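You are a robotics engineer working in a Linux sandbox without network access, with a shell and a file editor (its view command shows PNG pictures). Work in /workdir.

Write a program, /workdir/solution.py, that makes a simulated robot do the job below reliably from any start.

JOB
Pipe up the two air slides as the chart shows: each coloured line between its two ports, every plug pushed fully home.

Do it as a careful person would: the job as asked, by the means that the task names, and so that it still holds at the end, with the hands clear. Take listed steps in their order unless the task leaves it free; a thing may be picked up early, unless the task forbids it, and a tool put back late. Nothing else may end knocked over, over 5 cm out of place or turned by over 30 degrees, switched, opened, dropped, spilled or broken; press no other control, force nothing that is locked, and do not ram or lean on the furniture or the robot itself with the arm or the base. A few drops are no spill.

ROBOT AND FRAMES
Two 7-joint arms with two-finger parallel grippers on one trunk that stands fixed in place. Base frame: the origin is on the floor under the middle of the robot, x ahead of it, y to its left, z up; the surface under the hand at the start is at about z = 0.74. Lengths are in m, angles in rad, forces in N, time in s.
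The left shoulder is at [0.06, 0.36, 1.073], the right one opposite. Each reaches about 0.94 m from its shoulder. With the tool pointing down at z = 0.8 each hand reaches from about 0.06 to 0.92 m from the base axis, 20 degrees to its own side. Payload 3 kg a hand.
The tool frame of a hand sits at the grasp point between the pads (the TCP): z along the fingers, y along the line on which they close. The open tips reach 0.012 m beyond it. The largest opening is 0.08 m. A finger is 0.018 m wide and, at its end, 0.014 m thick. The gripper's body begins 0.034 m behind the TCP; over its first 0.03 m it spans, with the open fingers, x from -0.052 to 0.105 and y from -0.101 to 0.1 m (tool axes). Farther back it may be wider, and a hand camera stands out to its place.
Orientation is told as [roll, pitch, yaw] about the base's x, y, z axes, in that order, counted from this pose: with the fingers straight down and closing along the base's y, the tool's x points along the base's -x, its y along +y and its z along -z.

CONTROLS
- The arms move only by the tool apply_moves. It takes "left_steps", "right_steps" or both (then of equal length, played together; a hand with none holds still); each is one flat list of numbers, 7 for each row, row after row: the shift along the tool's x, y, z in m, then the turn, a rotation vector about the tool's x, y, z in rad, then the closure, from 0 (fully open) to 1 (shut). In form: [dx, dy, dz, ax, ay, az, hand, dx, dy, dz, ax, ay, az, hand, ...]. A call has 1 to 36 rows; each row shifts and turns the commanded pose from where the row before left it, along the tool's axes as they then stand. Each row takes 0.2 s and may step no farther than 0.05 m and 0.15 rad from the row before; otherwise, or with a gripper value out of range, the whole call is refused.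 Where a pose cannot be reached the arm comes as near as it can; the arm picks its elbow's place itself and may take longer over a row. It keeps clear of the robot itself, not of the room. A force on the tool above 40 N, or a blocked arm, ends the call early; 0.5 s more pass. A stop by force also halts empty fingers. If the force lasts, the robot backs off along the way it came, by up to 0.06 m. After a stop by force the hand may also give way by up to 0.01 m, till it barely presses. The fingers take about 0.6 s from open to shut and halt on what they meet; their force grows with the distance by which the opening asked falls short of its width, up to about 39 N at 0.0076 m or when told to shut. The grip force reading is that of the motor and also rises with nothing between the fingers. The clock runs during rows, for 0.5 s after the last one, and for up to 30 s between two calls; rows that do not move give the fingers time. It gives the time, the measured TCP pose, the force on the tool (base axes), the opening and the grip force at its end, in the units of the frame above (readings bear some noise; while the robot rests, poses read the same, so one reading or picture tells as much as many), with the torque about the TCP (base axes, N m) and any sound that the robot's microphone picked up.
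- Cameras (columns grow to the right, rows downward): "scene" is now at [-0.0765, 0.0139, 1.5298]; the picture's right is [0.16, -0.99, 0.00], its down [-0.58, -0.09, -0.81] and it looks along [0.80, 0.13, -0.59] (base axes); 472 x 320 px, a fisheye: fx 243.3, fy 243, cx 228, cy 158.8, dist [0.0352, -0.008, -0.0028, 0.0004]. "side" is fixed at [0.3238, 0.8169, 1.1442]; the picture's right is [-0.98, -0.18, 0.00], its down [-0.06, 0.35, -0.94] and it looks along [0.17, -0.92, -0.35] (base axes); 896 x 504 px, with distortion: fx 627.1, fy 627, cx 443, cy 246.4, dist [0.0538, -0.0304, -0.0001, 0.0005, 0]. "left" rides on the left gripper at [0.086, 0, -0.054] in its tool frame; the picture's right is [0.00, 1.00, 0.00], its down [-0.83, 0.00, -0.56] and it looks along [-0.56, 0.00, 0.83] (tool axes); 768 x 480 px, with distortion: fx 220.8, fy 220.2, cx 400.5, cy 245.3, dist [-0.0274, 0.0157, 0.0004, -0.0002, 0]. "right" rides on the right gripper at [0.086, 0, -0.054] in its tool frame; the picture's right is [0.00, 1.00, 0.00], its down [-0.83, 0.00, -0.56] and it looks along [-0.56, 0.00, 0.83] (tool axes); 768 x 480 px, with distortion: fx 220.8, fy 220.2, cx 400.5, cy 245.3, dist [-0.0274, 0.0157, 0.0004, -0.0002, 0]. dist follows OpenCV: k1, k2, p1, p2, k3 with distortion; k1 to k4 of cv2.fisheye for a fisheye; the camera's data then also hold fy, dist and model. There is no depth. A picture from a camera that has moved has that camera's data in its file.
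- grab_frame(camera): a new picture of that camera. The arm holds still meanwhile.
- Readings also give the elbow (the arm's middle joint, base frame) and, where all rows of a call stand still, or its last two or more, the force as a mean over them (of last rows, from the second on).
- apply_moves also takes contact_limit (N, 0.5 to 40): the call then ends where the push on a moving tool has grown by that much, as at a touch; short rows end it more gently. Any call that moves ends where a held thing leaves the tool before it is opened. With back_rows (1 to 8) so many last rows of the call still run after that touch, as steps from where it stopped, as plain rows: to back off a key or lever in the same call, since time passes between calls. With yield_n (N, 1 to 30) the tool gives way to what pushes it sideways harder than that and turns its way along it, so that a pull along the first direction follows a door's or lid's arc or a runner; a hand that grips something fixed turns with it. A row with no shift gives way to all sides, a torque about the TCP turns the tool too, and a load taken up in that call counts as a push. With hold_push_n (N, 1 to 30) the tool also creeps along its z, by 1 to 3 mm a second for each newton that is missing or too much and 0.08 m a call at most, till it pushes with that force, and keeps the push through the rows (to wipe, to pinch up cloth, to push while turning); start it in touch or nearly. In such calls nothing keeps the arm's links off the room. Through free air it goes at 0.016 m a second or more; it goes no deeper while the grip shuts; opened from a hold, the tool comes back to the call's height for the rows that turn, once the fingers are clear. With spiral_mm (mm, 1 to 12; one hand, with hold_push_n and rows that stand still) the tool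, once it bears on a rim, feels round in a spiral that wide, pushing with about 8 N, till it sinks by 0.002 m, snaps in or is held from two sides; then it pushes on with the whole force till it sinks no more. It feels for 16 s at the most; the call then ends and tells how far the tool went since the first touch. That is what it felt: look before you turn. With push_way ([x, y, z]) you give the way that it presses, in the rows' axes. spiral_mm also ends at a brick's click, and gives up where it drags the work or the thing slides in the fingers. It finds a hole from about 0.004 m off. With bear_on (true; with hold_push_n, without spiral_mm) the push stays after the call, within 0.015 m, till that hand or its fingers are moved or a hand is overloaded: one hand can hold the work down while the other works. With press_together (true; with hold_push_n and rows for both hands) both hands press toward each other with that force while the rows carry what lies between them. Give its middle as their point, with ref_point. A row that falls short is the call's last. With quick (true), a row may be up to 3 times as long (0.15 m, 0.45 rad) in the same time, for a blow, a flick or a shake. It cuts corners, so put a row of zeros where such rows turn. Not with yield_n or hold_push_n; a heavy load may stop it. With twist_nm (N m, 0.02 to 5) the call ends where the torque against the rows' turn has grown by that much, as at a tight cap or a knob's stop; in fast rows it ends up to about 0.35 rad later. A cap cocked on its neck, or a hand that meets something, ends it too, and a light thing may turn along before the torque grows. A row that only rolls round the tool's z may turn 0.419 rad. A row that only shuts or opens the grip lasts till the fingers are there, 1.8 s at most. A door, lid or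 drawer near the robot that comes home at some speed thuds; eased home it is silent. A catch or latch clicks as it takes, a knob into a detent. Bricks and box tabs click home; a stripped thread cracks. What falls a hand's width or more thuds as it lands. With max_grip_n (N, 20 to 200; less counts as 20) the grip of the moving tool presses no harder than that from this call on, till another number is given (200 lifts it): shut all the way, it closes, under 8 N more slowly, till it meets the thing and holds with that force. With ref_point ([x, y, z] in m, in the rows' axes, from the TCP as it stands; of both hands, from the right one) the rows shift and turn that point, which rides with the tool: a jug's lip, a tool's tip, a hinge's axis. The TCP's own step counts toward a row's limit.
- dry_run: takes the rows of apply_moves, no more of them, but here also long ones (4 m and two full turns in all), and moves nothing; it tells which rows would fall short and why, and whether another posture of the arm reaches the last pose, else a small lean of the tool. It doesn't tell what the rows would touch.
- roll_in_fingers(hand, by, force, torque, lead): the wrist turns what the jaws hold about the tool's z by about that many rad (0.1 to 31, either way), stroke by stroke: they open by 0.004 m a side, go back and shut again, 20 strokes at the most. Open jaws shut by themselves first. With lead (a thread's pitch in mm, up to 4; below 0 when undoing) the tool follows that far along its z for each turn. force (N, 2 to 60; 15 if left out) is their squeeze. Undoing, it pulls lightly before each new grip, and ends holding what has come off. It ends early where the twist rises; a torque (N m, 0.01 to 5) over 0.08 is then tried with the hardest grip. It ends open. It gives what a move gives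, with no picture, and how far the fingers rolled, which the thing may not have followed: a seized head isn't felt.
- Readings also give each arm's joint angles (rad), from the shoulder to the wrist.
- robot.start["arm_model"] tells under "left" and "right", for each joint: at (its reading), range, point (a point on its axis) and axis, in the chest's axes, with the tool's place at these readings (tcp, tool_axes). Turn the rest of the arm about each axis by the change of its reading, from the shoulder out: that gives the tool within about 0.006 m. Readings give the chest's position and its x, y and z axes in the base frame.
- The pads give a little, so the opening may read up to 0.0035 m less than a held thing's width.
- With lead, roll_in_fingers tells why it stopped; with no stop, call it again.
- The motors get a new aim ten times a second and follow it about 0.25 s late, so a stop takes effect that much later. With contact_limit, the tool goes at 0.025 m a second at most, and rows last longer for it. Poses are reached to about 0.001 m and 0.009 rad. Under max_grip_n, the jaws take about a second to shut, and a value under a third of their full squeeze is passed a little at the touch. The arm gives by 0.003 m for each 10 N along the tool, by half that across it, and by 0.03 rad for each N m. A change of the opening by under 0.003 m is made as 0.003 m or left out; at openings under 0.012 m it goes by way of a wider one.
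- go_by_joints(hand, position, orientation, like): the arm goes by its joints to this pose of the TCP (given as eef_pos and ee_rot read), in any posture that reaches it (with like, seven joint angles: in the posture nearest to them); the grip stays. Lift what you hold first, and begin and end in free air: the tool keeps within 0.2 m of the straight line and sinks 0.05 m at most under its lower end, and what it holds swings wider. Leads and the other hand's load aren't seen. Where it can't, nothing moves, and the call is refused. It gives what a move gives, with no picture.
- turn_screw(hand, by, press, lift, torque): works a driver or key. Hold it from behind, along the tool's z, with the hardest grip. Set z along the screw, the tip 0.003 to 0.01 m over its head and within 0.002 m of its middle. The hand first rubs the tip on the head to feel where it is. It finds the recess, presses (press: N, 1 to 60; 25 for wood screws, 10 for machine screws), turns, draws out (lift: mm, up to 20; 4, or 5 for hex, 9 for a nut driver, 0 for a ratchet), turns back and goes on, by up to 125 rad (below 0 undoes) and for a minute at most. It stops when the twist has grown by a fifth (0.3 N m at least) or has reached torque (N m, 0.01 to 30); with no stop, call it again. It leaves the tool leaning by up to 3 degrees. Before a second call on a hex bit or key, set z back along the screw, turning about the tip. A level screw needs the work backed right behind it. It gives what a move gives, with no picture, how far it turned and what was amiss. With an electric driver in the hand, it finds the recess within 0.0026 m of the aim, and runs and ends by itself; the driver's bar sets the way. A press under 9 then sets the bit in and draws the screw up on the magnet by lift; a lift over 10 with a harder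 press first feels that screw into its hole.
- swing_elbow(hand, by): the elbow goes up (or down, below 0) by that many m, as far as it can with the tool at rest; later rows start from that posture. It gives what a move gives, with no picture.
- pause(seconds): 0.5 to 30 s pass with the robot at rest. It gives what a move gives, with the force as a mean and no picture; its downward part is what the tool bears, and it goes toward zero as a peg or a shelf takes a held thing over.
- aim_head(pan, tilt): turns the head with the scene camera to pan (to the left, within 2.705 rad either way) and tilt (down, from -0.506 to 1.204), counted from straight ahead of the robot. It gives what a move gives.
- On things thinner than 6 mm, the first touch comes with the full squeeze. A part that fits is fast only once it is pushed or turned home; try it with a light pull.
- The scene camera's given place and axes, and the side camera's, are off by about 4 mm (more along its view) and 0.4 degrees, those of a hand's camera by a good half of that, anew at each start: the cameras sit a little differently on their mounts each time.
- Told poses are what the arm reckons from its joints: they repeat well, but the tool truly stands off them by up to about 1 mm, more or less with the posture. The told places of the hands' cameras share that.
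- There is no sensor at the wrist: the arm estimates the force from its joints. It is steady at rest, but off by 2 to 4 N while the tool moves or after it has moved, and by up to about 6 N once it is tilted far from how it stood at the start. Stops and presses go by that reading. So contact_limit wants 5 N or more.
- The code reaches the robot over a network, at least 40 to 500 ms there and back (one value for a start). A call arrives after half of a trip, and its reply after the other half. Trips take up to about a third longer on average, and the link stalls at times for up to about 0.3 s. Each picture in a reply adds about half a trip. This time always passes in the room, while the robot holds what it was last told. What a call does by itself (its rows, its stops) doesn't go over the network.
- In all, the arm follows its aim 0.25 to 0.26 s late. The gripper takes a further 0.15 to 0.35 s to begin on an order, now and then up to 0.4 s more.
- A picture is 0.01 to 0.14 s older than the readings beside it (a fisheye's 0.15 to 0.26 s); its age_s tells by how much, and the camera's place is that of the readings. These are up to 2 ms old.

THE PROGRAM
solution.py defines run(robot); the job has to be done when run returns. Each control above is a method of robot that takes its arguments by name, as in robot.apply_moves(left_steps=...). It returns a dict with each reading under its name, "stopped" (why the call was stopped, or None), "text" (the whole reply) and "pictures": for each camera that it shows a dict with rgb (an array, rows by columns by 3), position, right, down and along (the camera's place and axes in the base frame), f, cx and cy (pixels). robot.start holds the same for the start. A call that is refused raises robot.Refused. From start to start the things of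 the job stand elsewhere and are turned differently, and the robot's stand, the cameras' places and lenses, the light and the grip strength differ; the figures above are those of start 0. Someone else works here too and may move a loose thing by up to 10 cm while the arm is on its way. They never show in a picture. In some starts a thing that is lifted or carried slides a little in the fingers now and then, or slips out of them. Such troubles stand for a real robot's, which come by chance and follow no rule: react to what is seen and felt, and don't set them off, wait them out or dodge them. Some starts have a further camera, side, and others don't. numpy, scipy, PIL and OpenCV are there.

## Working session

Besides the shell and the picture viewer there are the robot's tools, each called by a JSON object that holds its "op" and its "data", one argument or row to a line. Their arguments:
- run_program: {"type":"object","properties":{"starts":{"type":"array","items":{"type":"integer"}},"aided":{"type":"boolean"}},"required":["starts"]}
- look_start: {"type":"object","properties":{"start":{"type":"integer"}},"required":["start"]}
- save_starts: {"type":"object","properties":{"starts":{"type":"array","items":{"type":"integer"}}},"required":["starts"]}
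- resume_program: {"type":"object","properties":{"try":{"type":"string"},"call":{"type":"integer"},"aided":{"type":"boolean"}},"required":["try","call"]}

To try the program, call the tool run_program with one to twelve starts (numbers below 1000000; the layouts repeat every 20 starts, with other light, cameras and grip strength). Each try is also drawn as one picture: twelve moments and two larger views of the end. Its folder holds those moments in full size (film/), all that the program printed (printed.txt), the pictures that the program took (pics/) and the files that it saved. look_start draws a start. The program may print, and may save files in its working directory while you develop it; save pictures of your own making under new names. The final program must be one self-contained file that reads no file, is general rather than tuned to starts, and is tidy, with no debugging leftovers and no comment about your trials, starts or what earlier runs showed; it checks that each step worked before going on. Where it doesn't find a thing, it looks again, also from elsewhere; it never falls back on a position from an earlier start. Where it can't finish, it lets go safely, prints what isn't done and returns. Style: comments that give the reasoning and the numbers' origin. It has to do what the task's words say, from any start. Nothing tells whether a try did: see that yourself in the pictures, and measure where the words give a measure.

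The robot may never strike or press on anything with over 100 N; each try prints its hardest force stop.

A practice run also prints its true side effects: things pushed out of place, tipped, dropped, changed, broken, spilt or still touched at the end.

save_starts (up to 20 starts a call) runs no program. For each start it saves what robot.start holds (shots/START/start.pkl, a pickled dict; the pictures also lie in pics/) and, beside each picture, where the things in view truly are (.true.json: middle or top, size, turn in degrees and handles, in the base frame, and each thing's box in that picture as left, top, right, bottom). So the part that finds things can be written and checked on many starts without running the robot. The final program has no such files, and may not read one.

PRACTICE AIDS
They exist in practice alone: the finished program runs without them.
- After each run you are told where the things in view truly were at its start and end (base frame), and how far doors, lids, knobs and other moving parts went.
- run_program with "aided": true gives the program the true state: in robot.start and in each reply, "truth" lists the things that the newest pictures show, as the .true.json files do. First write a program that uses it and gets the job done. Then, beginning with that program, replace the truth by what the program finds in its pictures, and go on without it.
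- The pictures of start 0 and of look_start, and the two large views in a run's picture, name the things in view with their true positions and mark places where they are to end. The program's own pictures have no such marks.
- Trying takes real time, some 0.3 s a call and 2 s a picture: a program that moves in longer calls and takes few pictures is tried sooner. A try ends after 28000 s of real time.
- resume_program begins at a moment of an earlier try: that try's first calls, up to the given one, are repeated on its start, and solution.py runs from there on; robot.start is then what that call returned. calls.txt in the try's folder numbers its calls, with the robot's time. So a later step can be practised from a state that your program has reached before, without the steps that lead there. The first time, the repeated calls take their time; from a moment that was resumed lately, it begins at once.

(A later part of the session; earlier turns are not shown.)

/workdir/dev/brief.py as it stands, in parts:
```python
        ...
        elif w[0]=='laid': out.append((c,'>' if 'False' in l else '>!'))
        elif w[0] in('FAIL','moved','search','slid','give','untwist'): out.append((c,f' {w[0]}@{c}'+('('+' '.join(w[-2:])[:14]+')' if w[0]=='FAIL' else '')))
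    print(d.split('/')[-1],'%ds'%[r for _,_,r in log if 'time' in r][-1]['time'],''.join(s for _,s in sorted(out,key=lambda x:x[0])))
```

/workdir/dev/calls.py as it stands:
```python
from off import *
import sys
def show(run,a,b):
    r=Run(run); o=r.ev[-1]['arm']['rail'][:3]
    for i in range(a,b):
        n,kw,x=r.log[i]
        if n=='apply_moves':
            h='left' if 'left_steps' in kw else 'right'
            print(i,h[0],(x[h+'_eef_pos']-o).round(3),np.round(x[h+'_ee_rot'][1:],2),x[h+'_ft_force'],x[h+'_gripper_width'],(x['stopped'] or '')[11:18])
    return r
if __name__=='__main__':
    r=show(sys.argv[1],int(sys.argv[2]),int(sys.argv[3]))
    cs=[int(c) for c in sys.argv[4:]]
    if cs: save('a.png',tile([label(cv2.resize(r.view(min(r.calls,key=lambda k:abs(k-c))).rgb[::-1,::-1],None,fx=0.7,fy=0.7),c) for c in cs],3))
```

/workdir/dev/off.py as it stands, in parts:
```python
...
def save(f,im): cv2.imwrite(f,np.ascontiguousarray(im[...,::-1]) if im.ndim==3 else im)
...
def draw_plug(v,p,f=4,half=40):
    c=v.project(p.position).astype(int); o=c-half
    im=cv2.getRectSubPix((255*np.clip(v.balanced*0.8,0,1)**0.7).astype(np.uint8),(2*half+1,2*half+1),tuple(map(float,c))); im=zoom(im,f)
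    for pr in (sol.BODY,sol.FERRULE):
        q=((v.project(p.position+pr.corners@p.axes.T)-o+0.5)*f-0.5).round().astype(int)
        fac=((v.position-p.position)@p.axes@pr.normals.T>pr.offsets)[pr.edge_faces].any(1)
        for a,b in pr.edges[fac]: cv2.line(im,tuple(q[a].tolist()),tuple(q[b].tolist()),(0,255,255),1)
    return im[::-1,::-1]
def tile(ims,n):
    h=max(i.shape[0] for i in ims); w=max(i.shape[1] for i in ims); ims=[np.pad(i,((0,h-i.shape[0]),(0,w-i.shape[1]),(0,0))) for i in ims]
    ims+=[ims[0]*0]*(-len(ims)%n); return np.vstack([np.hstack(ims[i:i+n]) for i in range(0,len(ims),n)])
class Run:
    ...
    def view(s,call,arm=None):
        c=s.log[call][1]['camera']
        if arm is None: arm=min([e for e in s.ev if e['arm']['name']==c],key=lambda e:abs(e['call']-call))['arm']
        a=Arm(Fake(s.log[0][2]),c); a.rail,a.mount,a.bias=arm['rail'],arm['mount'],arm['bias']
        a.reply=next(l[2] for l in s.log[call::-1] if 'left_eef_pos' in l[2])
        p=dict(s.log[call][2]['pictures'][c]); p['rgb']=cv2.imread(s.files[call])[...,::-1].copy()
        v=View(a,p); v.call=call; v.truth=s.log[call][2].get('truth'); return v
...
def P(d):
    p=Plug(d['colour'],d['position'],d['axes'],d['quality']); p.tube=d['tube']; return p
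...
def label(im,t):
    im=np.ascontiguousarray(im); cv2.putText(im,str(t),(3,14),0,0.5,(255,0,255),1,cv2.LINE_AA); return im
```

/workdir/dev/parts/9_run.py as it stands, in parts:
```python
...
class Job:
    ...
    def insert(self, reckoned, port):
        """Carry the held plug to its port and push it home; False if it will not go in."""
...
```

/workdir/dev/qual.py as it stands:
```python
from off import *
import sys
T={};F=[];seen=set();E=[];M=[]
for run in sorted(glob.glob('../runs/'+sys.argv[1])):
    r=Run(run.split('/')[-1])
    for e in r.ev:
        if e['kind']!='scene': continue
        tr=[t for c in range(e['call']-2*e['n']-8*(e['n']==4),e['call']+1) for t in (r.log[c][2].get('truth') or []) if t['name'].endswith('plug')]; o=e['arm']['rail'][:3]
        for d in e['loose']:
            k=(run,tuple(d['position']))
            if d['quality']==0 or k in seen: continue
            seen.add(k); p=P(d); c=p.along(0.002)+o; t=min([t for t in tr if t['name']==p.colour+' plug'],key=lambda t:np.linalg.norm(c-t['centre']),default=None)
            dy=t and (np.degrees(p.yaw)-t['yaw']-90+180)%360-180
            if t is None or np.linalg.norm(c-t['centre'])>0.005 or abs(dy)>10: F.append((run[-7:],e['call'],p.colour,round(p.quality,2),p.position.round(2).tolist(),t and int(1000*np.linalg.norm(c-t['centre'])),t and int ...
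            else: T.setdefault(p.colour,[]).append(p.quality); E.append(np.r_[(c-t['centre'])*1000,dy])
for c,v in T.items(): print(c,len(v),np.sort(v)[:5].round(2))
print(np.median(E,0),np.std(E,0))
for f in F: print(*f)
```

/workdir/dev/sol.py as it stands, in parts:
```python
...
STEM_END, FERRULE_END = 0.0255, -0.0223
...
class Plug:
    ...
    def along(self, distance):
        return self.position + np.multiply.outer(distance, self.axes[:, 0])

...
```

{"op": "run_program", "data": {
  "starts": [22,28,30,31,32,34,35,36,38,39,46,57],
  "aided": true
}}

```text
start 22: the program crashed; ended at 712 s after 435 calls; force stops 0; side effects: none; picture: runs/010_start22/film.png
truly, at the start (base frame, m): yellow air line middle [0.541, 0.383, 0.743]; yellow plug middle [0.667, 0.41, 0.748], turned -97.0 degrees; yellow plug middle [0.657, 0.327, 0.748], turned -97.0 degrees; red air line middle [0.563, 0.206, 0.743]; red plug middle [0.682, 0.255, 0.748], turned -86.0 degrees; red plug middle [0.687, 0.172, 0.748], turned -86.0 degrees; green air line middle [0.546, 0.107, 0.743]; green plug middle [0.672, 0.132, 0.748], turned -98.0 degrees; green plug middle [0.66, 0.049, 0.748], turned -98.0 degrees; blue air line middle [0.51, 0.013, 0.743]; blue plug middle [0.637, -0.008, 0.748], turned -118.0 degrees; blue plug middle [0.597, -0.082, 0.748], turned -118.0 degrees; black air line middle [0.526, -0.139, 0.743]; black plug middle [0.651, -0.167, 0.748], turned -122.0 degrees; black plug middle [0.607, -0.239, 0.748], turned -122.0 degrees
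truly, at the end (base frame, m): yellow air line middle [0.647, 0.255, 0.765]; yellow plug middle [0.76, 0.353, 0.786], turned -90.0 degrees; yellow plug middle [0.76, 0.155, 0.786], turned -90.0 degrees; red air line middle [0.642, 0.249, 0.762]; red plug middle [0.76, 0.297, 0.786], turned -90.0 degrees; red plug middle [0.76, 0.205, 0.786], turned -90.0 degrees; green air line middle [0.681, -0.064, 0.774]; green plug middle [0.76, 0.105, 0.786], turned -90.0 degrees; green plug middle [0.761, -0.233, 0.786], turned -90.0 degrees; blue air line middle [0.642, -0.039, 0.76]; blue plug middle [0.76, 0.005, 0.786], turned -90.0 degrees; blue plug middle [0.76, -0.085, 0.786], turned -90.0 degrees; black air line middle [0.652, -0.061, 0.765]; black plug middle [0.76, 0.055, 0.786], turned -90.0 degrees; black plug middle [0.76, -0.177, 0.786], turned -90.0 degrees; piping chart middle [0.981, -0.025, 0.873], turned -88.0 degrees
cpu 32 fails 1
Traceback (most recent call last):
  File "solution.py", line 1500, in run
    try: _run(_L)
         ~~~~^^^^
  File "solution.py", line 1454, in run
    job.pipe_up()
    ~~~~~~~~~~~^^
  File "solution.py", line 1428, in pipe_up
    self.check_ports()
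    ~~~~~~~~~~~~~~~~^^
  File "solution.py", line 1200, in check_ports
    self.loose[plug.colour] += [plug] * (plug.quality >= 0.45)
                               ~~~~~~~^~~~~~~~~~~~~~~~~~~~~~~~
TypeError: can't multiply sequence by non-int of type 'numpy.bool'

start 28: the program ran to its end; ended at 709 s after 454 calls; force stops 0; side effects: none; picture: runs/010_start28/film.png
truly, at the start (base frame, m): yellow air line middle [0.37, 0.171, 0.744]; yellow plug middle [0.452, 0.269, 0.748], turned -56.0 degrees; yellow plug middle [0.497, 0.198, 0.748], turned -59.0 degrees; red air line middle [0.413, 0.084, 0.743]; red plug middle [0.528, 0.136, 0.748], turned -82.0 degrees; red plug middle [0.541, 0.055, 0.748], turned -86.0 degrees; green air line middle [0.411, -0.049, 0.743]; green plug middle [0.526, 0.01, 0.748], turned -82.0 degrees; green plug middle [0.538, -0.073, 0.748], turned -82.0 degrees; blue air line middle [0.395, -0.172, 0.744]; blue plug middle [0.512, -0.116, 0.748], turned -82.0 degrees; blue plug middle [0.52, -0.202, 0.748], turned -86.0 degrees; black air line middle [0.429, -0.259, 0.743]; black plug middle [0.549, -0.304, 0.748], turned -129.0 degrees; black plug middle [0.496, -0.37, 0.748], turned -129.0 degrees; piping chart middle [0.881, -0.078, 0.873], turned -93.0 degrees
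truly, at the end (base frame, m): yellow air line middle [0.499, 0.157, 0.765]; yellow plug middle [0.61, 0.253, 0.786], turned -90.0 degrees; yellow plug middle [0.61, 0.055, 0.786], turned -90.0 degrees; red air line middle [0.492, 0.149, 0.761]; red plug middle [0.61, 0.197, 0.786], turned -90.0 degrees; red plug middle [0.61, 0.105, 0.786], turned -90.0 degrees; green air line middle [0.53, -0.163, 0.775]; green plug middle [0.61, 0.005, 0.786], turned -90.0 degrees; green plug middle [0.611, -0.333, 0.786], turned -90.0 degrees; blue air line middle [0.492, -0.14, 0.761]; blue plug middle [0.611, -0.095, 0.786], turned -90.0 degrees; blue plug middle [0.611, -0.185, 0.786], turned -90.0 degrees; black air line middle [0.503, -0.16, 0.765]; black plug middle [0.61, -0.045, 0.786], turned -90.0 degrees; black plug middle [0.611, -0.277, 0.786], turned -90.0 degrees
All ten plugs are home.
cpu 31 fails 0

start 30: the program ran to its end; ended at 967 s after 565 calls; force stops 0; side effects: none; picture: runs/010_start30/film.png
truly, at the start (base frame, m): yellow air line middle [0.441, 0.255, 0.743]; yellow plug middle [0.57, 0.254, 0.748], turned -110.0 degrees; yellow plug middle [0.542, 0.175, 0.748], turned -110.0 degrees; red air line middle [0.553, 0.173, 0.743]; red plug middle [0.683, 0.218, 0.748], turned -105.0 degrees; red plug middle [0.662, 0.136, 0.748], turned -105.0 degrees; green air line middle [0.509, 0.053, 0.744]; green plug middle [0.636, 0.055, 0.748], turned -106.0 degrees; green plug middle [0.613, -0.026, 0.748], turned -106.0 degrees; blue air line middle [0.547, -0.036, 0.743]; blue plug middle [0.668, -0.014, 0.748], turned -104.0 degrees; blue plug middle [0.665, -0.1, 0.748], turned -100.0 degrees; black air line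 middle [0.413, -0.253, 0.741]; black plug middle [0.527, -0.193, 0.748], turned -82.0 degrees; black plug middle [0.539, -0.277, 0.748], turned -82.0 degrees
truly, at the end (base frame, m): yellow air line middle [0.599, 0.211, 0.765]; yellow plug middle [0.71, 0.303, 0.786], turned -90.0 degrees; yellow plug middle [0.71, 0.105, 0.786], turned -90.0 degrees; red air line middle [0.598, 0.17, 0.762]; red plug middle [0.71, 0.247, 0.786], turned -90.0 degrees; red plug middle [0.71, 0.155, 0.786], turned -90.0 degrees; green air line middle [0.63, -0.108, 0.773]; green plug middle [0.71, 0.055, 0.786], turned -89.0 degrees; green plug middle [0.71, -0.282, 0.786], turned -91.0 degrees; blue air line middle [0.592, -0.092, 0.76]; blue plug middle [0.71, -0.045, 0.786], turned -90.0 degrees; blue plug middle [0.711, -0.135, 0.786], turned -90.0 degrees; black air line middle [0.603, -0.112, 0.765]; black plug middle [0.71, 0.005, 0.786], turned -90.0 degrees; black plug middle [0.711, -0.227, 0.786], turned -90.0 degrees
Trying again: the plug could not be brought home.
All ten plugs are home.
cpu 42 fails 2

start 31: the program ran to its end; ended at 889 s after 588 calls; force stops 0; side effects: none; picture: runs/010_start31/film.png
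truly, at the start (base frame, m): yellow air line middle [0.452, 0.215, 0.743]; yellow plug middle [0.579, 0.202, 0.748], turned -115.0 degrees; yellow plug middle [0.545, 0.125, 0.748], turned -115.0 degrees; red air line middle [0.518, 0.127, 0.743]; red plug middle [0.65, 0.168, 0.748], turned -111.0 degrees; red plug middle [0.62, 0.089, 0.748], turned -111.0 degrees; green air line middle [0.499, -0.04, 0.744]; green plug middle [0.609, 0.028, 0.748], turned -78.0 degrees; green plug middle [0.625, -0.054, 0.748], turned -78.0 degrees; blue air line middle [0.547, -0.108, 0.743]; blue plug middle [0.676, -0.102, 0.748], turned -106.0 degrees; blue plug middle [0.652, -0.183, 0.748], turned -106.0 degrees; black air line middle [0.546, -0.275, 0.743]; black plug middle [0.671, -0.304, 0.748], turned -122.0 degrees; black plug middle [0.626, -0.376, 0.748], turned -122.0 degrees
truly, at the end (base frame, m): yellow air line middle [0.598, 0.155, 0.763]; yellow plug middle [0.71, 0.253, 0.786], turned -90.0 degrees; yellow plug middle [0.71, 0.055, 0.786], turned -90.0 degrees; red air line middle [0.604, 0.111, 0.763]; red plug middle [0.71, 0.197, 0.786], turned -90.0 degrees; red plug middle [0.71, 0.105, 0.786], turned -90.0 degrees; green air line middle [0.63, -0.159, 0.774]; green plug middle [0.71, 0.005, 0.786], turned -90.0 degrees; green plug middle [0.71, -0.332, 0.786], turned -91.0 degrees; blue air line middle [0.592, -0.142, 0.76]; blue plug middle [0.71, -0.095, 0.786], turned -90.0 degrees; blue plug middle [0.711, -0.185, 0.786], turned -90.0 degrees; black air line middle [0.603, -0.162, 0.765]; black plug middle [0.71, -0.045, 0.786], turned -90.0 degrees; black plug middle [0.711, -0.277, 0.786], turned -90.0 degrees
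Trying again: the plug could not be brought home.
All ten plugs are home.
cpu 42 fails 2

start 32: the program ran to its end; ended at 889 s after 559 calls; force stops 0; side effects: none; picture: runs/010_start32/film.png
truly, at the start (base frame, m): yellow air line middle [0.5, 0.196, 0.743]; yellow plug middle [0.617, 0.248, 0.748], turned -85.0 degrees; yellow plug middle [0.624, 0.164, 0.748], turned -85.0 degrees; red air line middle [0.428, 0.01, 0.743]; red plug middle [0.52, 0.094, 0.748], turned -71.0 degrees; red plug middle [0.559, 0.019, 0.749], turned -63.0 degrees; green air line middle [0.5, 0.007, 0.744]; green plug middle [0.629, 0.01, 0.748], turned -109.0 degrees; green plug middle [0.602, -0.073, 0.748], turned -107.0 degrees; blue air line middle [0.488, -0.226, 0.743]; blue plug middle [0.608, -0.178, 0.748], turned -87.0 degrees; blue plug middle [0.612, -0.262, 0.748], turned -87.0 degrees; black air line middle [0.381, -0.305, 0.742]; black plug middle [0.509, -0.291, 0.748], turned -103.0 degrees; black plug middle [0.491, -0.373, 0.748], turned -103.0 degrees
truly, at the end (base frame, m): yellow air line middle [0.548, 0.106, 0.763]; yellow plug middle [0.66, 0.203, 0.786], turned -90.0 degrees; yellow plug middle [0.66, 0.005, 0.786], turned -90.0 degrees; red air line middle [0.542, 0.105, 0.762]; red plug middle [0.66, 0.147, 0.786], turned -90.0 degrees; red plug middle [0.66, 0.055, 0.786], turned -90.0 degrees; green air line middle [0.581, -0.21, 0.775]; green plug middle [0.66, -0.045, 0.786], turned -89.0 degrees; green plug middle [0.661, -0.383, 0.786], turned -91.0 degrees; blue air line middle [0.542, -0.195, 0.761]; blue plug middle [0.661, -0.145, 0.786], turned -90.0 degrees; blue plug middle [0.661, -0.235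, 0.786], turned -90.0 degrees; black air line middle [0.553, -0.213, 0.765]; black plug middle [0.661, -0.095, 0.786], turned -90.0 degrees; black plug middle [0.661, -0.327, 0.786], turned -90.0 degrees
All ten plugs are home.
cpu 40 fails 0

start 34: the program ran to its end; ended at 1080 s after 647 calls; force stops 0; side effects: none; picture: runs/010_start34/film.png
truly, at the start (base frame, m): yellow air line middle [0.424, 0.375, 0.743]; yellow plug middle [0.552, 0.379, 0.748], turned -107.0 degrees; yellow plug middle [0.528, 0.299, 0.748], turned -107.0 degrees; red air line middle [0.387, 0.088, 0.744]; red plug middle [0.516, 0.103, 0.748], turned -104.0 degrees; red plug middle [0.495, 0.018, 0.748], turned -100.0 degrees; green air line middle [0.459, 0.002, 0.743]; green plug middle [0.579, 0.045, 0.748], turned -96.0 degrees; green plug middle [0.582, -0.039, 0.748], turned -89.0 degrees; blue air line middle [0.461, -0.028, 0.744]; blue plug middle [0.588, 0.002, 0.748], turned -96.0 degrees; blue plug middle [0.577, -0.081, 0.748], turned -97.0 degrees; black air line middle [0.439, -0.304, 0.743]; black plug middle [0.524, -0.208, 0.748], turned -61.0 degrees; black plug middle [0.565, -0.281, 0.748], turned -61.0 degrees; piping chart middle [0.86, 0.096, 0.873], turned -100.0 degrees
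truly, at the end (base frame, m): yellow air line middle [0.499, 0.205, 0.763]; yellow plug middle [0.61, 0.303, 0.786], turned -90.0 degrees; yellow plug middle [0.61, 0.105, 0.786], turned -90.0 degrees; red air line middle [0.492, 0.204, 0.763]; red plug middle [0.61, 0.247, 0.786], turned -90.0 degrees; red plug middle [0.61, 0.155, 0.786], turned -90.0 degrees; green air line middle [0.532, -0.116, 0.772]; green plug middle [0.61, 0.055, 0.786], turned -90.0 degrees; green plug middle [0.61, -0.283, 0.786], turned -90.0 degrees; blue air line middle [0.493, -0.083, 0.76]; blue plug middle [0.61, -0.045, 0.786], turned -90.0 degrees; blue plug middle [0.61, -0.135, 0.786], turned -90.0 degrees; black air line middle [0.503, -0.112, 0.765]; black plug middle [0.61, 0.005, 0.786], turned -90.0 degrees; black plug middle [0.61, -0.227, 0.786], turned -90.0 degrees
Trying again: the plug slipped out of the fingers.
Trying again: the plug could not be brought home.
All ten plugs are home.
cpu 51 fails 3

start 35: the program ran to its end; ended at 747 s after 459 calls; force stops 0; side effects: none; picture: runs/010_start35/film.png
truly, at the start (base frame, m): yellow air line middle [0.488, 0.303, 0.743]; yellow plug middle [0.607, 0.352, 0.748], turned -86.0 degrees; yellow plug middle [0.613, 0.269, 0.748], turned -86.0 degrees; red air line middle [0.496, 0.145, 0.743]; red plug middle [0.605, 0.213, 0.748], turned -78.0 degrees; red plug middle [0.623, 0.131, 0.748], turned -78.0 degrees; green air line middle [0.525, 0.008, 0.743]; green plug middle [0.632, 0.08, 0.748], turned -75.0 degrees; green plug middle [0.653, -0.002, 0.748], turned -75.0 degrees; blue air line middle [0.559, -0.126, 0.743]; blue plug middle [0.68, -0.081, 0.748], turned -89.0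 degrees; blue plug middle [0.681, -0.165, 0.748], turned -89.0 degrees; black air line middle [0.533, -0.259, 0.743]; black plug middle [0.656, -0.222, 0.748], turned -92.0 degrees; black plug middle [0.653, -0.306, 0.748], turned -92.0 degrees
truly, at the end (base frame, m): yellow air line middle [0.598, 0.204, 0.766]; yellow plug middle [0.71, 0.303, 0.786], turned -90.0 degrees; yellow plug middle [0.71, 0.105, 0.786], turned -90.0 degrees; red air line middle [0.592, 0.2, 0.762]; red plug middle [0.71, 0.247, 0.786], turned -90.0 degrees; red plug middle [0.71, 0.155, 0.786], turned -90.0 degrees; green air line middle [0.63, -0.113, 0.775]; green plug middle [0.71, 0.055, 0.786], turned -90.0 degrees; green plug middle [0.711, -0.283, 0.786], turned -90.0 degrees; blue air line middle [0.592, -0.088, 0.761]; blue plug middle [0.71, -0.045, 0.786], turned -90.0 degrees; blue plug middle [0.711, -0.135, 0.786], turned -90.0 degrees; black air line middle [0.603, -0.111, 0.765]; black plug middle [0.71, 0.005, 0.786], turned -90.0 degrees; black plug middle [0.711, -0.227, 0.786], turned -90.0 degrees
All ten plugs are home.
cpu 29 fails 0

start 36: the program ran to its end; ended at 841 s after 510 calls; force stops 0; side effects: none; picture: runs/010_start36/film.png
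truly, at the start (base frame, m): yellow air line middle [0.462, 0.285, 0.743]; yellow plug middle [0.564, 0.364, 0.748], turned -71.0 degrees; yellow plug middle [0.591, 0.285, 0.748], turned -71.0 degrees; red air line middle [0.446, 0.158, 0.743]; red plug middle [0.563, 0.211, 0.748], turned -85.0 degrees; red plug middle [0.571, 0.128, 0.748], turned -85.0 degrees; green air line middle [0.45, -0.011, 0.743]; green plug middle [0.562, 0.054, 0.748], turned -79.0 degrees; green plug middle [0.578, -0.029, 0.748], turned -79.0 degrees; blue air line middle [0.434, -0.168, 0.743]; blue plug middle [0.534, -0.087, 0.748], turned -70.0 degrees; blue plug middle [0.563, -0.166, 0.748], turned -70.0 degrees; black air line middle [0.512, -0.296, 0.743]; black plug middle [0.62, -0.225, 0.748], turned -75.0 degrees; black plug middle [0.641, -0.306, 0.748], turned -75.0 degrees
truly, at the end (base frame, m): yellow air line middle [0.548, 0.204, 0.766]; yellow plug middle [0.66, 0.303, 0.786], turned -90.0 degrees; yellow plug middle [0.66, 0.105, 0.786], turned -90.0 degrees; red air line middle [0.542, 0.201, 0.762]; red plug middle [0.66, 0.247, 0.786], turned -90.0 degrees; red plug middle [0.66, 0.155, 0.786], turned -90.0 degrees; green air line middle [0.58, -0.113, 0.774]; green plug middle [0.66, 0.055, 0.786], turned -90.0 degrees; green plug middle [0.661, -0.283, 0.786], turned -90.0 degrees; blue air line middle [0.542, -0.091, 0.761]; blue plug middle [0.661, -0.045, 0.786], turned -90.0 degrees; blue plug middle [0.661, -0.135, 0.786], turned -90.0 degrees; black air line middle [0.553, -0.111, 0.765]; black plug middle [0.66, 0.005, 0.786], turned -90.0 degrees; black plug middle [0.661, -0.227, 0.786], turned -90.0 degrees
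Trying again: the plug could not be brought home.
All ten plugs are home.
cpu 31 fails 2

start 38: the program ran to its end; ended at 809 s after 526 calls; force stops 0; side effects: none; picture: runs/010_start38/film.png
truly, at the start (base frame, m): yellow air line middle [0.429, 0.327, 0.743]; yellow plug middle [0.55, 0.371, 0.748], turned -89.0 degrees; yellow plug middle [0.551, 0.287, 0.748], turned -89.0 degrees; red air line middle [0.497, 0.196, 0.743]; red plug middle [0.614, 0.249, 0.748], turned -85.0 degrees; red plug middle [0.622, 0.166, 0.748], turned -85.0 degrees; green air line middle [0.483, 0.05, 0.743]; green plug middle [0.604, 0.096, 0.748], turned -88.0 degrees; green plug middle [0.605, 0.012, 0.748], turned -87.0 degrees; blue air line middle [0.438, -0.012, 0.745]; blue plug middle [0.562, -0.037, 0.748], turned -117.0 degrees; blue plug middle [0.527, -0.106, 0.748], turned -121.0 degrees; black air line middle [0.465, -0.213, 0.743]; black plug middle [0.592, -0.195, 0.748], turned -101.0 degrees; black plug middle [0.576, -0.278, 0.748], turned -101.0 degrees
truly, at the end (base frame, m): yellow air line middle [0.548, 0.256, 0.765]; yellow plug middle [0.66, 0.353, 0.786], turned -90.0 degrees; yellow plug middle [0.66, 0.155, 0.786], turned -90.0 degrees; red air line middle [0.542, 0.253, 0.761]; red plug middle [0.66, 0.297, 0.786], turned -90.0 degrees; red plug middle [0.66, 0.205, 0.786], turned -90.0 degrees; green air line middle [0.581, -0.064, 0.773]; green plug middle [0.66, 0.105, 0.786], turned -90.0 degrees; green plug middle [0.66, -0.233, 0.786], turned -90.0 degrees; blue air line middle [0.542, -0.039, 0.76]; blue plug middle [0.66, 0.005, 0.786], turned -90.0 degrees; blue plug middle [0.66, -0.085,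 0.786], turned -90.0 degrees; black air line middle [0.553, -0.064, 0.766]; black plug middle [0.66, 0.055, 0.786], turned -90.0 degrees; black plug middle [0.66, -0.177, 0.786], turned -90.0 degrees
All ten plugs are home.
cpu 43 fails 0

start 39: the program crashed; ended at 602 s after 416 calls; force stops 0; side effects: none; picture: runs/010_start39/film.png
truly, at the start (base frame, m): yellow air line middle [0.428, 0.308, 0.742]; yellow plug middle [0.543, 0.365, 0.748], turned -83.0 degrees; yellow plug middle [0.555, 0.282, 0.748], turned -83.0 degrees; red air line middle [0.565, 0.26, 0.743]; red plug middle [0.689, 0.294, 0.748], turned -94.0 degrees; red plug middle [0.683, 0.21, 0.748], turned -94.0 degrees; green air line middle [0.521, 0.038, 0.743]; green plug middle [0.624, 0.115, 0.748], turned -72.0 degrees; green plug middle [0.65, 0.035, 0.748], turned -72.0 degrees; blue air line middle [0.457, -0.093, 0.743]; blue plug middle [0.564, -0.022, 0.748], turned -75.0 degrees; blue plug middle [0.585, -0.103, 0.748], turned -75.0 degrees; black air line middle [0.518, -0.194, 0.743]; black plug middle [0.646, -0.203, 0.748], turned -113.0 degrees; black plug middle [0.614, -0.28, 0.748], turned -113.0 degrees
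truly, at the end (base frame, m): yellow air line middle [0.598, 0.256, 0.765]; yellow plug middle [0.71, 0.353, 0.786], turned -90.0 degrees; yellow plug middle [0.71, 0.155, 0.786], turned -90.0 degrees; red air line middle [0.592, 0.252, 0.761]; red plug middle [0.71, 0.297, 0.786], turned -90.0 degrees; red plug middle [0.71, 0.205, 0.786], turned -90.0 degrees; green air line middle [0.63, -0.064, 0.775]; green plug middle [0.71, 0.105, 0.786], turned -90.0 degrees; green plug middle [0.711, -0.233, 0.786], turned -90.0 degrees; blue air line middle [0.592, -0.04, 0.761]; blue plug middle [0.71, 0.005, 0.786], turned -90.0 degrees; blue plug middle [0.711, -0.085, 0.786], turned -90.0 degrees; black air line middle [0.603, -0.06, 0.765]; black plug middle [0.71, 0.055, 0.786], turned -90.0 degrees; black plug middle [0.71, -0.177, 0.786], turned -90.0 degrees; fittings tub middle [1.045, -0.47, 0.785], turned -105.0 degrees
cpu 27 fails 1
Traceback (most recent call last):
  File "solution.py", line 1500, in run
    try: _run(_L)
         ~~~~^^^^
  File "solution.py", line 1454, in run
    job.pipe_up()
    ~~~~~~~~~~~^^
  File "solution.py", line 1428, in pipe_up
    self.check_ports()
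    ~~~~~~~~~~~~~~~~^^
  File "solution.py", line 1200, in check_ports
    self.loose[plug.colour] += [plug] * (plug.quality >= 0.45)
                               ~~~~~~~^~~~~~~~~~~~~~~~~~~~~~~~
TypeError: can't multiply sequence by non-int of type 'numpy.bool'

start 46: the program crashed; ended at 911 s after 575 calls; force stops 0; side effects: green line is still touched; picture: runs/010_start46/film.png
truly, at the start (base frame, m): yellow air line middle [0.53, 0.243, 0.743]; yellow plug middle [0.656, 0.27, 0.748], turned -97.0 degrees; yellow plug middle [0.646, 0.187, 0.748], turned -97.0 degrees; red air line middle [0.483, -0.015, 0.744]; red plug middle [0.605, -0.002, 0.748], turned -96.0 degrees; red plug middle [0.596, -0.086, 0.748], turned -96.0 degrees; green air line middle [0.564, -0.063, 0.743]; green plug middle [0.678, 0.003, 0.748], turned -83.0 degrees; green plug middle [0.689, -0.081, 0.748], turned -83.0 degrees; blue air line middle [0.422, -0.16, 0.742]; blue plug middle [0.526, -0.084, 0.748], turned -73.0 degrees; blue plug middle [0.551, -0.164, 0.748], turned -73.0 degrees; black air line middle [0.511, -0.341, 0.743]; black plug middle [0.639, -0.333, 0.748], turned -106.0 degrees; black plug middle [0.617, -0.414, 0.748], turned -106.0 degrees
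truly, at the end (base frame, m): yellow air line middle [0.599, 0.107, 0.765]; yellow plug middle [0.71, 0.203, 0.786], turned -90.0 degrees; yellow plug middle [0.71, 0.005, 0.786], turned -90.0 degrees; red air line middle [0.593, 0.113, 0.763]; red plug middle [0.71, 0.147, 0.786], turned -90.0 degrees; red plug middle [0.71, 0.055, 0.786], turned -90.0 degrees; green air line middle [0.605, -0.338, 0.773]; green plug middle [0.612, -0.204, 0.756], turned 8.0 degrees; green plug middle [0.71, -0.383, 0.786], turned -90.0 degrees; blue air line middle [0.592, -0.194, 0.76]; blue plug middle [0.71, -0.145, 0.786], turned -90.0 degrees; blue plug middle [0.71, -0.235, 0.786], turned -90.0 degrees; black air line middle [0.622, -0.242, 0.778]; black plug middle [0.708, -0.095, 0.786], turned -89.0 degrees; black plug middle [0.71, -0.327, 0.786], turned -90.0 degrees
solution.py:1337: RuntimeWarning: invalid value encountered in arccos
  low = over_bench(np.arccos(-grip.axes[2, 2])) + 0.003
cpu 52 fails 0
Traceback (most recent call last):
  File "solution.py", line 1500, in run
    try: _run(_L)
         ~~~~^^^^
  File "solution.py", line 1454, in run
    job.pipe_up()
    ~~~~~~~~~~~^^
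  File "solution.py", line 1436, in pipe_up
    tangled = self.step(plan)
  File "solution.py", line 1421, in step
    self.serve(plug, port, kind, grip)
    ~~~~~~~~~~^^^^^^^^^^^^^^^^^^^^^^^^
  File "solution.py", line 1374, in serve
    self.lay_down(plug, port, grip, 0.16, 0.065)
    ~~~~~~~~~~~~~^^^^^^^^^^^^^^^^^^^^^^^^^^^^^^^
  File "solution.py", line 1348, in lay_down
    arm.move(((*position[:2], low), axes), step=0.005, contact_limit=7)
    ~~~~~~~~^^^^^^^^^^^^^^^^^^^^^^^^^^^^^^^^^^^^^^^^^^^^^^^^^^^^^^^^^^^
  File "solution.py", line 248, in move
    rows, aims = self._rows(poses, step)
                 ~~~~~~~~~~^^^^^^^^^^^^^
  File "solution.py", line 233, in _rows
    count = max(1, int(np.ceil(max(np.linalg.norm(shift) / step, np.linalg.norm(swing) / 0.14))))
                   ~~~^^^^^^^^^^^^^^^^^^^^^^^^^^^^^^^^^^^^^^^^^^^^^^^^^^^^^^^^^^^^^^^^^^^^^^^^^^
ValueError: cannot convert float NaN to integer

start 57: the program crashed; ended at 1118 s after 618 calls; force stops 0; side effects: none; picture: runs/010_start57/film.png
truly, at the start (base frame, m): yellow air line middle [0.395, 0.423, 0.743]; yellow plug middle [0.521, 0.4, 0.748], turned -119.0 degrees; yellow plug middle [0.484, 0.333, 0.748], turned -116.0 degrees; red air line middle [0.446, 0.287, 0.743]; red plug middle [0.575, 0.273, 0.748], turned -115.0 degrees; red plug middle [0.539, 0.197, 0.748], turned -115.0 degrees; green air line middle [0.409, -0.011, 0.743]; green plug middle [0.488, 0.086, 0.748], turned -64.0 degrees; green plug middle [0.538, 0.016, 0.748], turned -61.0 degrees; blue air line middle [0.346, -0.04, 0.743]; blue plug middle [0.468, 0.005, 0.748], turned -89.0 degrees; blue plug middle [0.469, -0.079, 0.748], turned -88.0 degrees; black air line middle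 [0.442, -0.13, 0.743]; black plug middle [0.563, -0.08, 0.748], turned -90.0 degrees; black plug middle [0.564, -0.164, 0.748], turned -90.0 degrees; piping chart middle [0.893, 0.085, 0.873], turned -95.0 degrees
truly, at the end (base frame, m): yellow air line middle [0.498, 0.253, 0.765]; yellow plug middle [0.61, 0.353, 0.786], turned -90.0 degrees; yellow plug middle [0.61, 0.155, 0.786], turned -90.0 degrees; red air line middle [0.492, 0.251, 0.762]; red plug middle [0.61, 0.297, 0.786], turned -90.0 degrees; red plug middle [0.61, 0.205, 0.786], turned -90.0 degrees; green air line middle [0.464, 0.111, 0.753]; green plug middle [0.61, 0.105, 0.786], turned -89.0 degrees; green plug middle [0.535, 0.041, 0.749], turned -100.0 degrees; blue air line middle [0.501, -0.009, 0.759]; blue plug middle [0.61, 0.005, 0.786], turned -90.0 degrees; blue plug middle [0.611, -0.085, 0.786], turned -90.0 degrees; black air line middle [0.504, -0.065, 0.763]; black plug middle [0.61, 0.055, 0.786], turned -90.0 degrees; black plug middle [0.611, -0.177, 0.786], turned -90.0 degrees
solution.py:1337: RuntimeWarning: invalid value encountered in arccos
  low = over_bench(np.arccos(-grip.axes[2, 2])) + 0.003
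cpu 50 fails 0
Traceback (most recent call last):
  File "solution.py", line 1500, in run
    try: _run(_L)
         ~~~~^^^^
  File "solution.py", line 1454, in run
    job.pipe_up()
    ~~~~~~~~~~~^^
  File "solution.py", line 1436, in pipe_up
    tangled = self.step(plan)
  File "solution.py", line 1421, in step
    self.serve(plug, port, kind, grip)
    ~~~~~~~~~~^^^^^^^^^^^^^^^^^^^^^^^^
  File "solution.py", line 1374, in serve
    self.lay_down(plug, port, grip, 0.16, 0.065)
    ~~~~~~~~~~~~~^^^^^^^^^^^^^^^^^^^^^^^^^^^^^^^
  File "solution.py", line 1348, in lay_down
    arm.move(((*position[:2], low), axes), step=0.005, contact_limit=7)
    ~~~~~~~~^^^^^^^^^^^^^^^^^^^^^^^^^^^^^^^^^^^^^^^^^^^^^^^^^^^^^^^^^^^
  File "solution.py", line 248, in move
    rows, aims = self._rows(poses, step)
                 ~~~~~~~~~~^^^^^^^^^^^^^
  File "solution.py", line 233, in _rows
    count = max(1, int(np.ceil(max(np.linalg.norm(shift) / step, np.linalg.norm(swing) / 0.14))))
                   ~~~^^^^^^^^^^^^^^^^^^^^^^^^^^^^^^^^^^^^^^^^^^^^^^^^^^^^^^^^^^^^^^^^^^^^^^^^^^
ValueError: cannot convert float NaN to integer
```

```bash
cd /workdir/dev; sed -i "s/,'untwist')/)/" brief.py; python3 brief.py 010; python3 qual.py '010*'; grep -h -B1 'FAIL check' ../runs/010*/notes.txt; grep -h -B3 'FAIL relay' ../runs/010*/notes.txt | cut -c1-170
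```

```text
010_start22 711s  5D:0.5@52> 2+ 8 slid@121+ 9> 7+ 6+ 4+ 3+ 1+ 0+ 5t:1.0@334 9t:1.0@343 5:0.6@350+ 9t:1.0@382> 9:0.4@403 slid@418+ FAIL@435(check 5)
010_start28 709s  9> 7+ 6 slid@123+ 5+ 8+ 1> 2+ 0+ 4+ 3t:1.1@311 9+ 3t:1.1@351 3t:1.0@358> 1+ 3+
010_start30 966s  9:1.0@50 9:0.9@57> 7+ 6+ 5> 8+ 0 slid@211+ 3> 2+ 1+ 4+ 5t:1.0@345 9 slid@368 FAIL@368(0.0549] None)> FAIL@371(brought home) 5D:0.8@383 5D:0.9@390> 5:0.4@413+ 9:0.3@449- slid@475+ moved@492 3t:1.1@499> 3+
010_start31 889s  7+ 6 slid@94+ 9> 5 slid@147 FAIL@147(0.0563] None)> FAIL@150(brought home) 4+ 3> 2 slid@238+ 0:0.4@255+ 1+ 5:0.4@318+ 8 slid@364+ moved@377 9t:1.0@384 3t:1.1@393 9t:1.0@402> 9t:1.4@423 3t:1.1@432 9t:1.4@441> 3t:1.1@464 9:1.3@473 9:1.4@480+ moved@513 3t:1.2@520> 3+
010_start32 889s  7+ 6+ 9> 4 slid@150+ 8+ moved@196 5t:1.0@203 3> 1+ 0+ 9> 5t:1.0@322 5t:1.0@329> 5+ 9+ moved@411 2t:1.3@418 3t:1.4@427 2t:1.3@436> 2+ 3t:1.4@491> 3+
010_start34 1080s  7> 9> 5> 8+ 3> 1+ 0+ 6+ 4 FAIL@289(the fingers) 4:0.3@301+ 9> 5 slid@382 FAIL@392(0.0527] None)> FAIL@395(brought home) 5:0.3@410+ 7t:1.2@454 3+ 7+ moved@526 2t:1.1@535 2t:1.1@542> 9:0.3@565+ 2+
010_start35 747s  9> 6+ 7+ 5> 8+ 5+ 4+ 2+ 3+ 1+ 0+ 9t:1.0@368> 9D:1.4@389> 9:0.3@412+
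010_start36 840s  9> 6+ 7+ 5> 8+ 5+ 2+ 4+ 3+ 1+ 0+ 9:0.5@386 slid@402 FAIL@402(0.0581] None)> FAIL@405(brought home) 9t:1.0@420> 9t:1.3@441> 9:0.7@462+
010_start38 809s  5> 8+ 9> 7+ 3> 1+ 2+ 9> 6+ 4+ 0+ moved@362 search@362 search@372 5t:1.0@391 9+ 3+ 5t:1.0@460> 5 slid@496+
010_start39 601s  7+ 4+ 1+ 2+ 0+ 9> 3t:1.1@226 6+ 5+ 8+ 9 slid@337+ 3t:1.1@353> 3+ FAIL@416(check 5)
010_start46 910s  5> 9+ moved@105 3> 2> 1+ 2+ 0+ 6t:1.0@253 3t:1.0@262 6t:1.0@271> 7+ 6+ 4t:1.3@350 4t:1.4@357> 5+ 8+ 3t:1.0@438 moved@446 4tD:2.3@453 3t:1.0@462> 3+ 4tD:2.2@517>! give@525 moved@538 4tD:3.1@545>! give@553 4t:3.5@567>
010_start57 1117s  8+ 5> 9> 7+ 2+ 6:0.7@193 3+ 1+ 6t:1.1@261 0+ 6t:1.1@300 6t:1.1@307> 4D:0.9@332 6t:1.6@339 6t:1.6@346> 4D:1.1@371 6t:2.0@378 6t:1.9@385> 4D:0.8@410 6t:2.4@417 6t:2.5@424> 4:0.5@446 slid@461+ moved@476 6:0.8@483 6:0.8@490 slid@506+ moved@525 search@525 search@535 5+ 9t:1.7@585> 9t:1.6@611>
yellow 125 [0.74 0.75 0.86 0.87 0.87]
red 116 [0.73 0.74 0.81 0.88 0.92]
green 233 [0.53 0.63 0.76 0.88 0.92]
blue 127 [0.85 0.85 0.89 0.93 0.94]
black 120 [0.64 0.65 0.65 0.67 0.76]
[ 0.3995 -0.0813  0.2318  0.0705] [0.7579 0.5731 0.7656 1.4179]
start31 513 yellow 0.85 [-0.1, -0.06, 0.01] 5 -1
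start32 435 yellow 0.84 [-0.1, -0.06, 0.01] 5 2
start34 446 red 1.03 [-0.11, 0.02, 0.01] 4 10
start57 535 green 0.71 [-0.03, -0.06, 0.01] 4 -17
start57 547 green 0.59 [-0.03, -0.06, 0.01] 3 69
[435]   check5 q 0.37 d [-0.2  0.5  0.3] [ 0.08  0.02 -0.  ] tip [-0.2  0.3 -0.1] true_err [-0.4  0.8  0.7]
[435] FAIL check 5
--
[416]   check5 q 0.34 d [-0.2 -0.2  0.3] [-0.1   0.03 -0.01] tip [-0.2 -0.5 -0.4] true_err [ 0.1 -0.1  0.1]
[416] FAIL check 5
[360] grip 0.0169 39.4 [-0.0006  0.0006  0.0006] [ 0.9972 -1.9015  0.7   ]
[368]   held q 0.40 d [4.7 0.1 1.9] [-0.34 -0.31 -0.01] tip [ 3.5 -0.   9.6] true_err [1.2 0.4 5.3]
[368] slid [ 0.0014 -0.      0.0096]
[368] FAIL relay True 0.0151 [-1.0996  0.3016 -0.3   ] [-0.0373 -0.2929  0.0549] None
--
[139] grip 0.0168 37.7 [-0.0003  0.0008  0.0011] [-2.6985  2.6016  5.5   ]
[147]   held q 0.77 d [ 4.4 -0.2 -2.3] [ 0.52 -0.27 -0.01] tip [ 3.5 -0.4  4.4] true_err [ 3.  -0.8  0.3]
[147] slid [ 0.0014 -0.0004  0.0044]
[147] FAIL relay True 0.0148 [-2.5986  2.3015  2.8   ] [-0.0365 -0.0051  0.0563] None
--
[382] slid [0.0003 0.0006 0.001 ]
[390]   held q 0.55 d [-0.   0.   0.7] [ 0.1  -0.01  0.01] tip [-0.   0.4  1. ] true_err [-0.1 -0.6  0.2]
[390] kept [-0.      0.0004  0.001 ]
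[392] FAIL relay True 0.0169 [-0.7005  1.2998 -1.2   ] [-0.0581 -0.0062  0.0527] None
--
[394] grip 0.0152 25.8 [-0.0005 -0.      0.0034] [-1.4014 -0.8978  6.8   ]
[402]   held q 0.11 d [2.5 0.2 9.6] [ 0.44 -0.33 -0.06] tip [ 1.1 -1.3 17.7] true_err [-15.5   0.7   5.3]
[402] slid [ 0.0004 -0.0013  0.0177]
[402] FAIL relay True 0.0149 [-2.6027 -1.6959  1.6   ] [-0.037  -0.2927  0.0581] None
```

```bash
cd /workdir/dev; grep -B1 'slid' ../runs/010*/notes.txt | grep held | cut -c18-19,31-170; echo; grep 'check[58]' ../runs/010*/notes.txt | cut -c18-19,31-80 | paste - - ; sed -n '/^\[3[5-9][0-9]\]/p' ../runs/010_start34/notes.txt | cut -c1-170; python3 calls.py 010_start34 366 393; python3 - <<'EOF'
import sys; sys.path.insert(0,'/workdir/dev')
from off import *
ims=[]
for d in sorted(glob.glob('/workdir/runs/010*')):
    r=Run(d.split('/')[-1])
    for e in r.ev:
        if e['kind']=='held' and np.linalg.norm((P(e['plug']).along(STEM_END)-P(e['guess']).along(STEM_END))*(.4,1,1))>0.002 or e['kind'].startswith('check') and e['plug']['quality']<0.6:
            c=e['call'] if e['kind']=='held' else min([c for c in r.calls if c<=e['call']][-4:],key=lambda c:abs(r.view(c,e['arm']).position[1]-e['plug']['position'][1]))
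            ims.append(label(draw_plug(r.view(c,e['arm']),P(e['plug']),2,55),f"{d[-2:]}:{e['call']} {e['kind']}"))
save('/workdir/dev/a.png',tile(ims,7))
EOF
```

```text
22[121]   held q 0.67 d [ 2.9 -0.3 -1.4] [ 0.02  0.06 -0.  ] tip [ 2.8 -0.4 -3. ] true_err [ 3.3  0.1 -1.2]
22[418]   held q 0.34 d [0.9 0.3 1. ] [-0.1  -0.06 -0.01] tip [ 0.9 -0.1  2.6] true_err [1.8 0.1 1. ]
28[123]   held q 0.29 d [-2.6  1.4  1. ] [-0.26 -0.06  0.02] tip [-2.6  1.8  2.6] true_err [-2.3  0.7  2.2]
30[211]   held q 0.60 d [-1.7 -0.1  1.3] [ 0.12 -0.1   0.01] tip [-1.8  0.1  3.8] true_err [-1.2 -0.4  2.2]
30[368]   held q 0.40 d [4.7 0.1 1.9] [-0.34 -0.31 -0.01] tip [ 3.5 -0.   9.6] true_err [1.2 0.4 5.3]
30[475]   held q 0.44 d [0.6 0.2 1.1] [ 0.    0.02 -0.01] tip [0.6 0.1 0.6] true_err [ 1.7 -0.2  1.2]
31[94]   held q 0.41 d [ 1.8 -0.4  1.3] [ 0.03 -0.05  0.01] tip [ 1.7 -0.1  2.5] true_err [ 1.  -1.2  0.8]
31[147]   held q 0.77 d [ 4.4 -0.2 -2.3] [ 0.52 -0.27 -0.01] tip [ 3.5 -0.4  4.4] true_err [ 3.  -0.8  0.3]
31[238]   held q 0.68 d [ 0.7 -0.2 -1.7] [-0.04  0.01 -0.01] tip [ 0.7 -0.5 -2.1] true_err [ 1.1 -0.4 -1.6]
31[364]   held q 0.49 d [-0.4 -0.3  0.9] [ 0.04 -0.09  0.02] tip [-0.6  0.3  3.3] true_err [ 0.4 -0.5  1.3]
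32[150]   held q 0.35 d [-1.2 -0.6  1.8] [ 0.16 -0.03 -0.03] tip [-1.2 -1.3  2.6] true_err [-0.8 -0.4  1.5]
34[382]   held q 0.55 d [0.9 0.2 0.8] [ 0.08 -0.01  0.02] tip [0.9 0.6 1. ] true_err [1.2 0.2 0.1]
36[402]   held q 0.11 d [2.5 0.2 9.6] [ 0.44 -0.33 -0.06] tip [ 1.1 -1.3 17.7] true_err [-15.5   0.7   5.3]
38[496]   held q 0.59 d [ 2.2  0.3 -1. ] [ 0.    0.07 -0.  ] tip [ 2.2  0.2 -2.6] true_err [ 1.7  0.2 -1.6]
39[337]   held q 0.30 d [ 1.  -0.1  1. ] [ 0.02 -0.11  0.03] tip [0.9 0.6 3.6] true_err [1.6 0.1 1.1]
57[461]   held q 0.29 d [ 2.   0.5 -1.5] [ 0.65 -0.01  0.03] tip [ 2.   1.3 -1.3] true_err [ 2.4  0.8 -0.8]
57[506]   held q 0.43 d [11.1 -0.1 -3. ] [ 0.53  0.   -0.01] tip [11.2 -0.4 -3. ] true_err [ 1.6  0.  -0.9]

22[435]   check8 q 0.87 d [-0.2  0.4 -1.5] [0.1  0.0	22[435]   check5 q 0.37 d [-0.2  0.5  0.3] [ 0.08  0
28[449]   check5 q 0.78 d [ 1.6  0.3 -0.4] [ 0.12 -0	28[449]   check8 q 1.02 d [ 2.2  0.4 -0.9] [-0.03 -0
30[560]   check8 q 1.01 d [ 1.6 -0.6 -0.2] [-0.01 -0	30[560]   check5 q 0.74 d [ 1.  -0.5  0.3] [-0.12 -0
31[583]   check5 q 0.80 d [ 0.6  0.  -1.3] [-0.01 -0	31[583]   check8 q 1.10 d [ 1.5  0.1 -0.8] [ 0.14 -0
32[554]   check8 q 1.04 d [ 1.6 -0.3 -0.2] [ 0.   -0	32[554]   check5 q 0.89 d [ 1.7 -0.1 -0.4] [-0.01 -0
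34[642]   check8 q 1.07 d [ 1.4 -0.2  0.1] [-0.02 -0	34[642]   check5 q 0.93 d [ 1.1 -0.3 -0.1] [-0.01 -0
35[444]   check8 q 1.07 d [ 1.4  0.1 -0.8] [-0.   -0	35[444]   check5 q 0.75 d [ 1.   0.1 -1. ] [-0.01 -0
36[495]   check8 q 1.02 d [ 1.4  0.2 -0.6] [-0.02 -0	36[495]   check5 q 0.85 d [ 1.7  0.1 -0.3] [ 0.03 -0
38[521]   check8 q 1.08 d [ 2.2  0.9 -0.7] [-0.03 -0	38[521]   check5 q 0.79 d [ 1.6  1.1 -0.7] [ 0.   -0
39[416]   check5 q 0.34 d [-0.2 -0.2  0.3] [-0.1   0	
[352] plan 5:0.4 7:1.1 9:0.0 2:1.7 3:0.4
[352] spot 2 [-0.1066  0.0205] 0.0 [-0.1066  0.1205] 1.16 2.05 was 3.62
[359] PORT 5 right black [-0.1649 -0.1524  0.008 ] 0.96 q 1.09 body 0.0 [0.0171 0.0171] 0.0 clean yaw 0.96 0
[363]   hover q 0.80 d [-0.3  0.7  0.1] [-0.03  0.07 -0.02] tip [-0.2 -0.2 -1.6] true_err [-0.1 -0.6 -0. ]
[366] grip 0.0169 44.1 [ 0.     -0.0003  0.0001] [ 0.7001 -0.3998  1.3   ]
[374]   held q 0.56 d [ 1.2 -0.1  0.3] [-0.03 -0.    0.02] tip [1.2 0.5 0.3] true_err [ 1.3  0.2 -0. ]
[374] kept [0.0005 0.0005 0.0003]
[382]   held q 0.55 d [0.9 0.2 0.8] [ 0.08 -0.01  0.02] tip [0.9 0.6 1. ] true_err [1.2 0.2 0.1]
[382] slid [0.0003 0.0006 0.001 ]
[390]   held q 0.55 d [-0.   0.   0.7] [ 0.1  -0.01  0.01] tip [-0.   0.4  1. ] true_err [-0.1 -0.6  0.2]
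[390] kept [-0.      0.0004  0.001 ]
[392] FAIL relay True 0.0169 [-0.7005  1.2998 -1.2   ] [-0.0581 -0.0062  0.0527] None
[392] spot 5 [-0.1661 -0.1541] 0.002 [-0.1661 -0.1603] -0.96 3.39 was 3.75
[394] laid [-0.1659 -0.1605  0.0794] False [-1.6009  2.6994  0.9   ]
[395] FAIL the plug could not be brought home
366 r [-0.166 -0.154  0.017] [-0.42  0.96] [0.7, -0.4, 1.3] 0.0169 
367 r [-0.181 -0.176  0.076] [-0.42  0.96] [2.0, 0.9, -0.9] 0.0169 
368 r [-0.075 -0.005  0.078] [-0.42 -0.  ] [-0.2, -1.0, 0.1] 0.0169 
369 r [-0.075 -0.005  0.079] [-0.42 -0.  ] [-0.3, -0.9, 0.2] 0.0169 
371 r [-0.045 -0.006  0.072] [-0.42  0.  ] [-1.6, 2.4, 0.3] 0.0169 
373 r [-0.037 -0.006  0.055] [-0.42  0.  ] [-2.2, 0.6, -0.6] 0.0169 
375 r [-0.037 -0.006  0.055] [-0.42  0.  ] [-2.3, 0.5, -0.7] 0.0169 
376 r [-0.056 -0.005  0.055] [-0.42  0.  ] [-1.0, 0.6, 0.8] 0.0169 
377 r [-0.074 -0.004  0.079] [-0.42 -0.01] [-1.1, 2.1, -3.1] 0.0169 
379 r [-0.045 -0.006  0.072] [-0.42  0.  ] [-3.2, 1.5, -1.7] 0.0169 
381 r [-0.036 -0.005  0.054] [-0.42  0.  ] [-1.9, 2.0, -0.7] 0.0169 
383 r [-0.037 -0.006  0.055] [-0.42  0.  ] [-1.0, 2.7, -0.7] 0.0169 
384 r [-0.057 -0.006  0.054] [-0.42  0.  ] [-0.9, 0.8, -1.0] 0.0169 
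385 r [-0.075 -0.005  0.077] [-0.42 -0.01] [-1.5, 0.6, 0.8] 0.0169 
387 r [-0.046 -0.007  0.071] [-0.42 -0.  ] [-2.5, 1.2, 0.3] 0.0169 
389 r [-0.038 -0.007  0.053] [-0.42 -0.  ] [-2.0, -0.5, -1.5] 0.0169 
391 r [-0.038 -0.007  0.053] [-0.42 -0.  ] [-2.1, -0.6, -1.3] 0.0169 
392 r [-0.058 -0.006  0.053] [-0.42 -0.  ] [-0.7, 1.3, -1.2] 0.0169 
```

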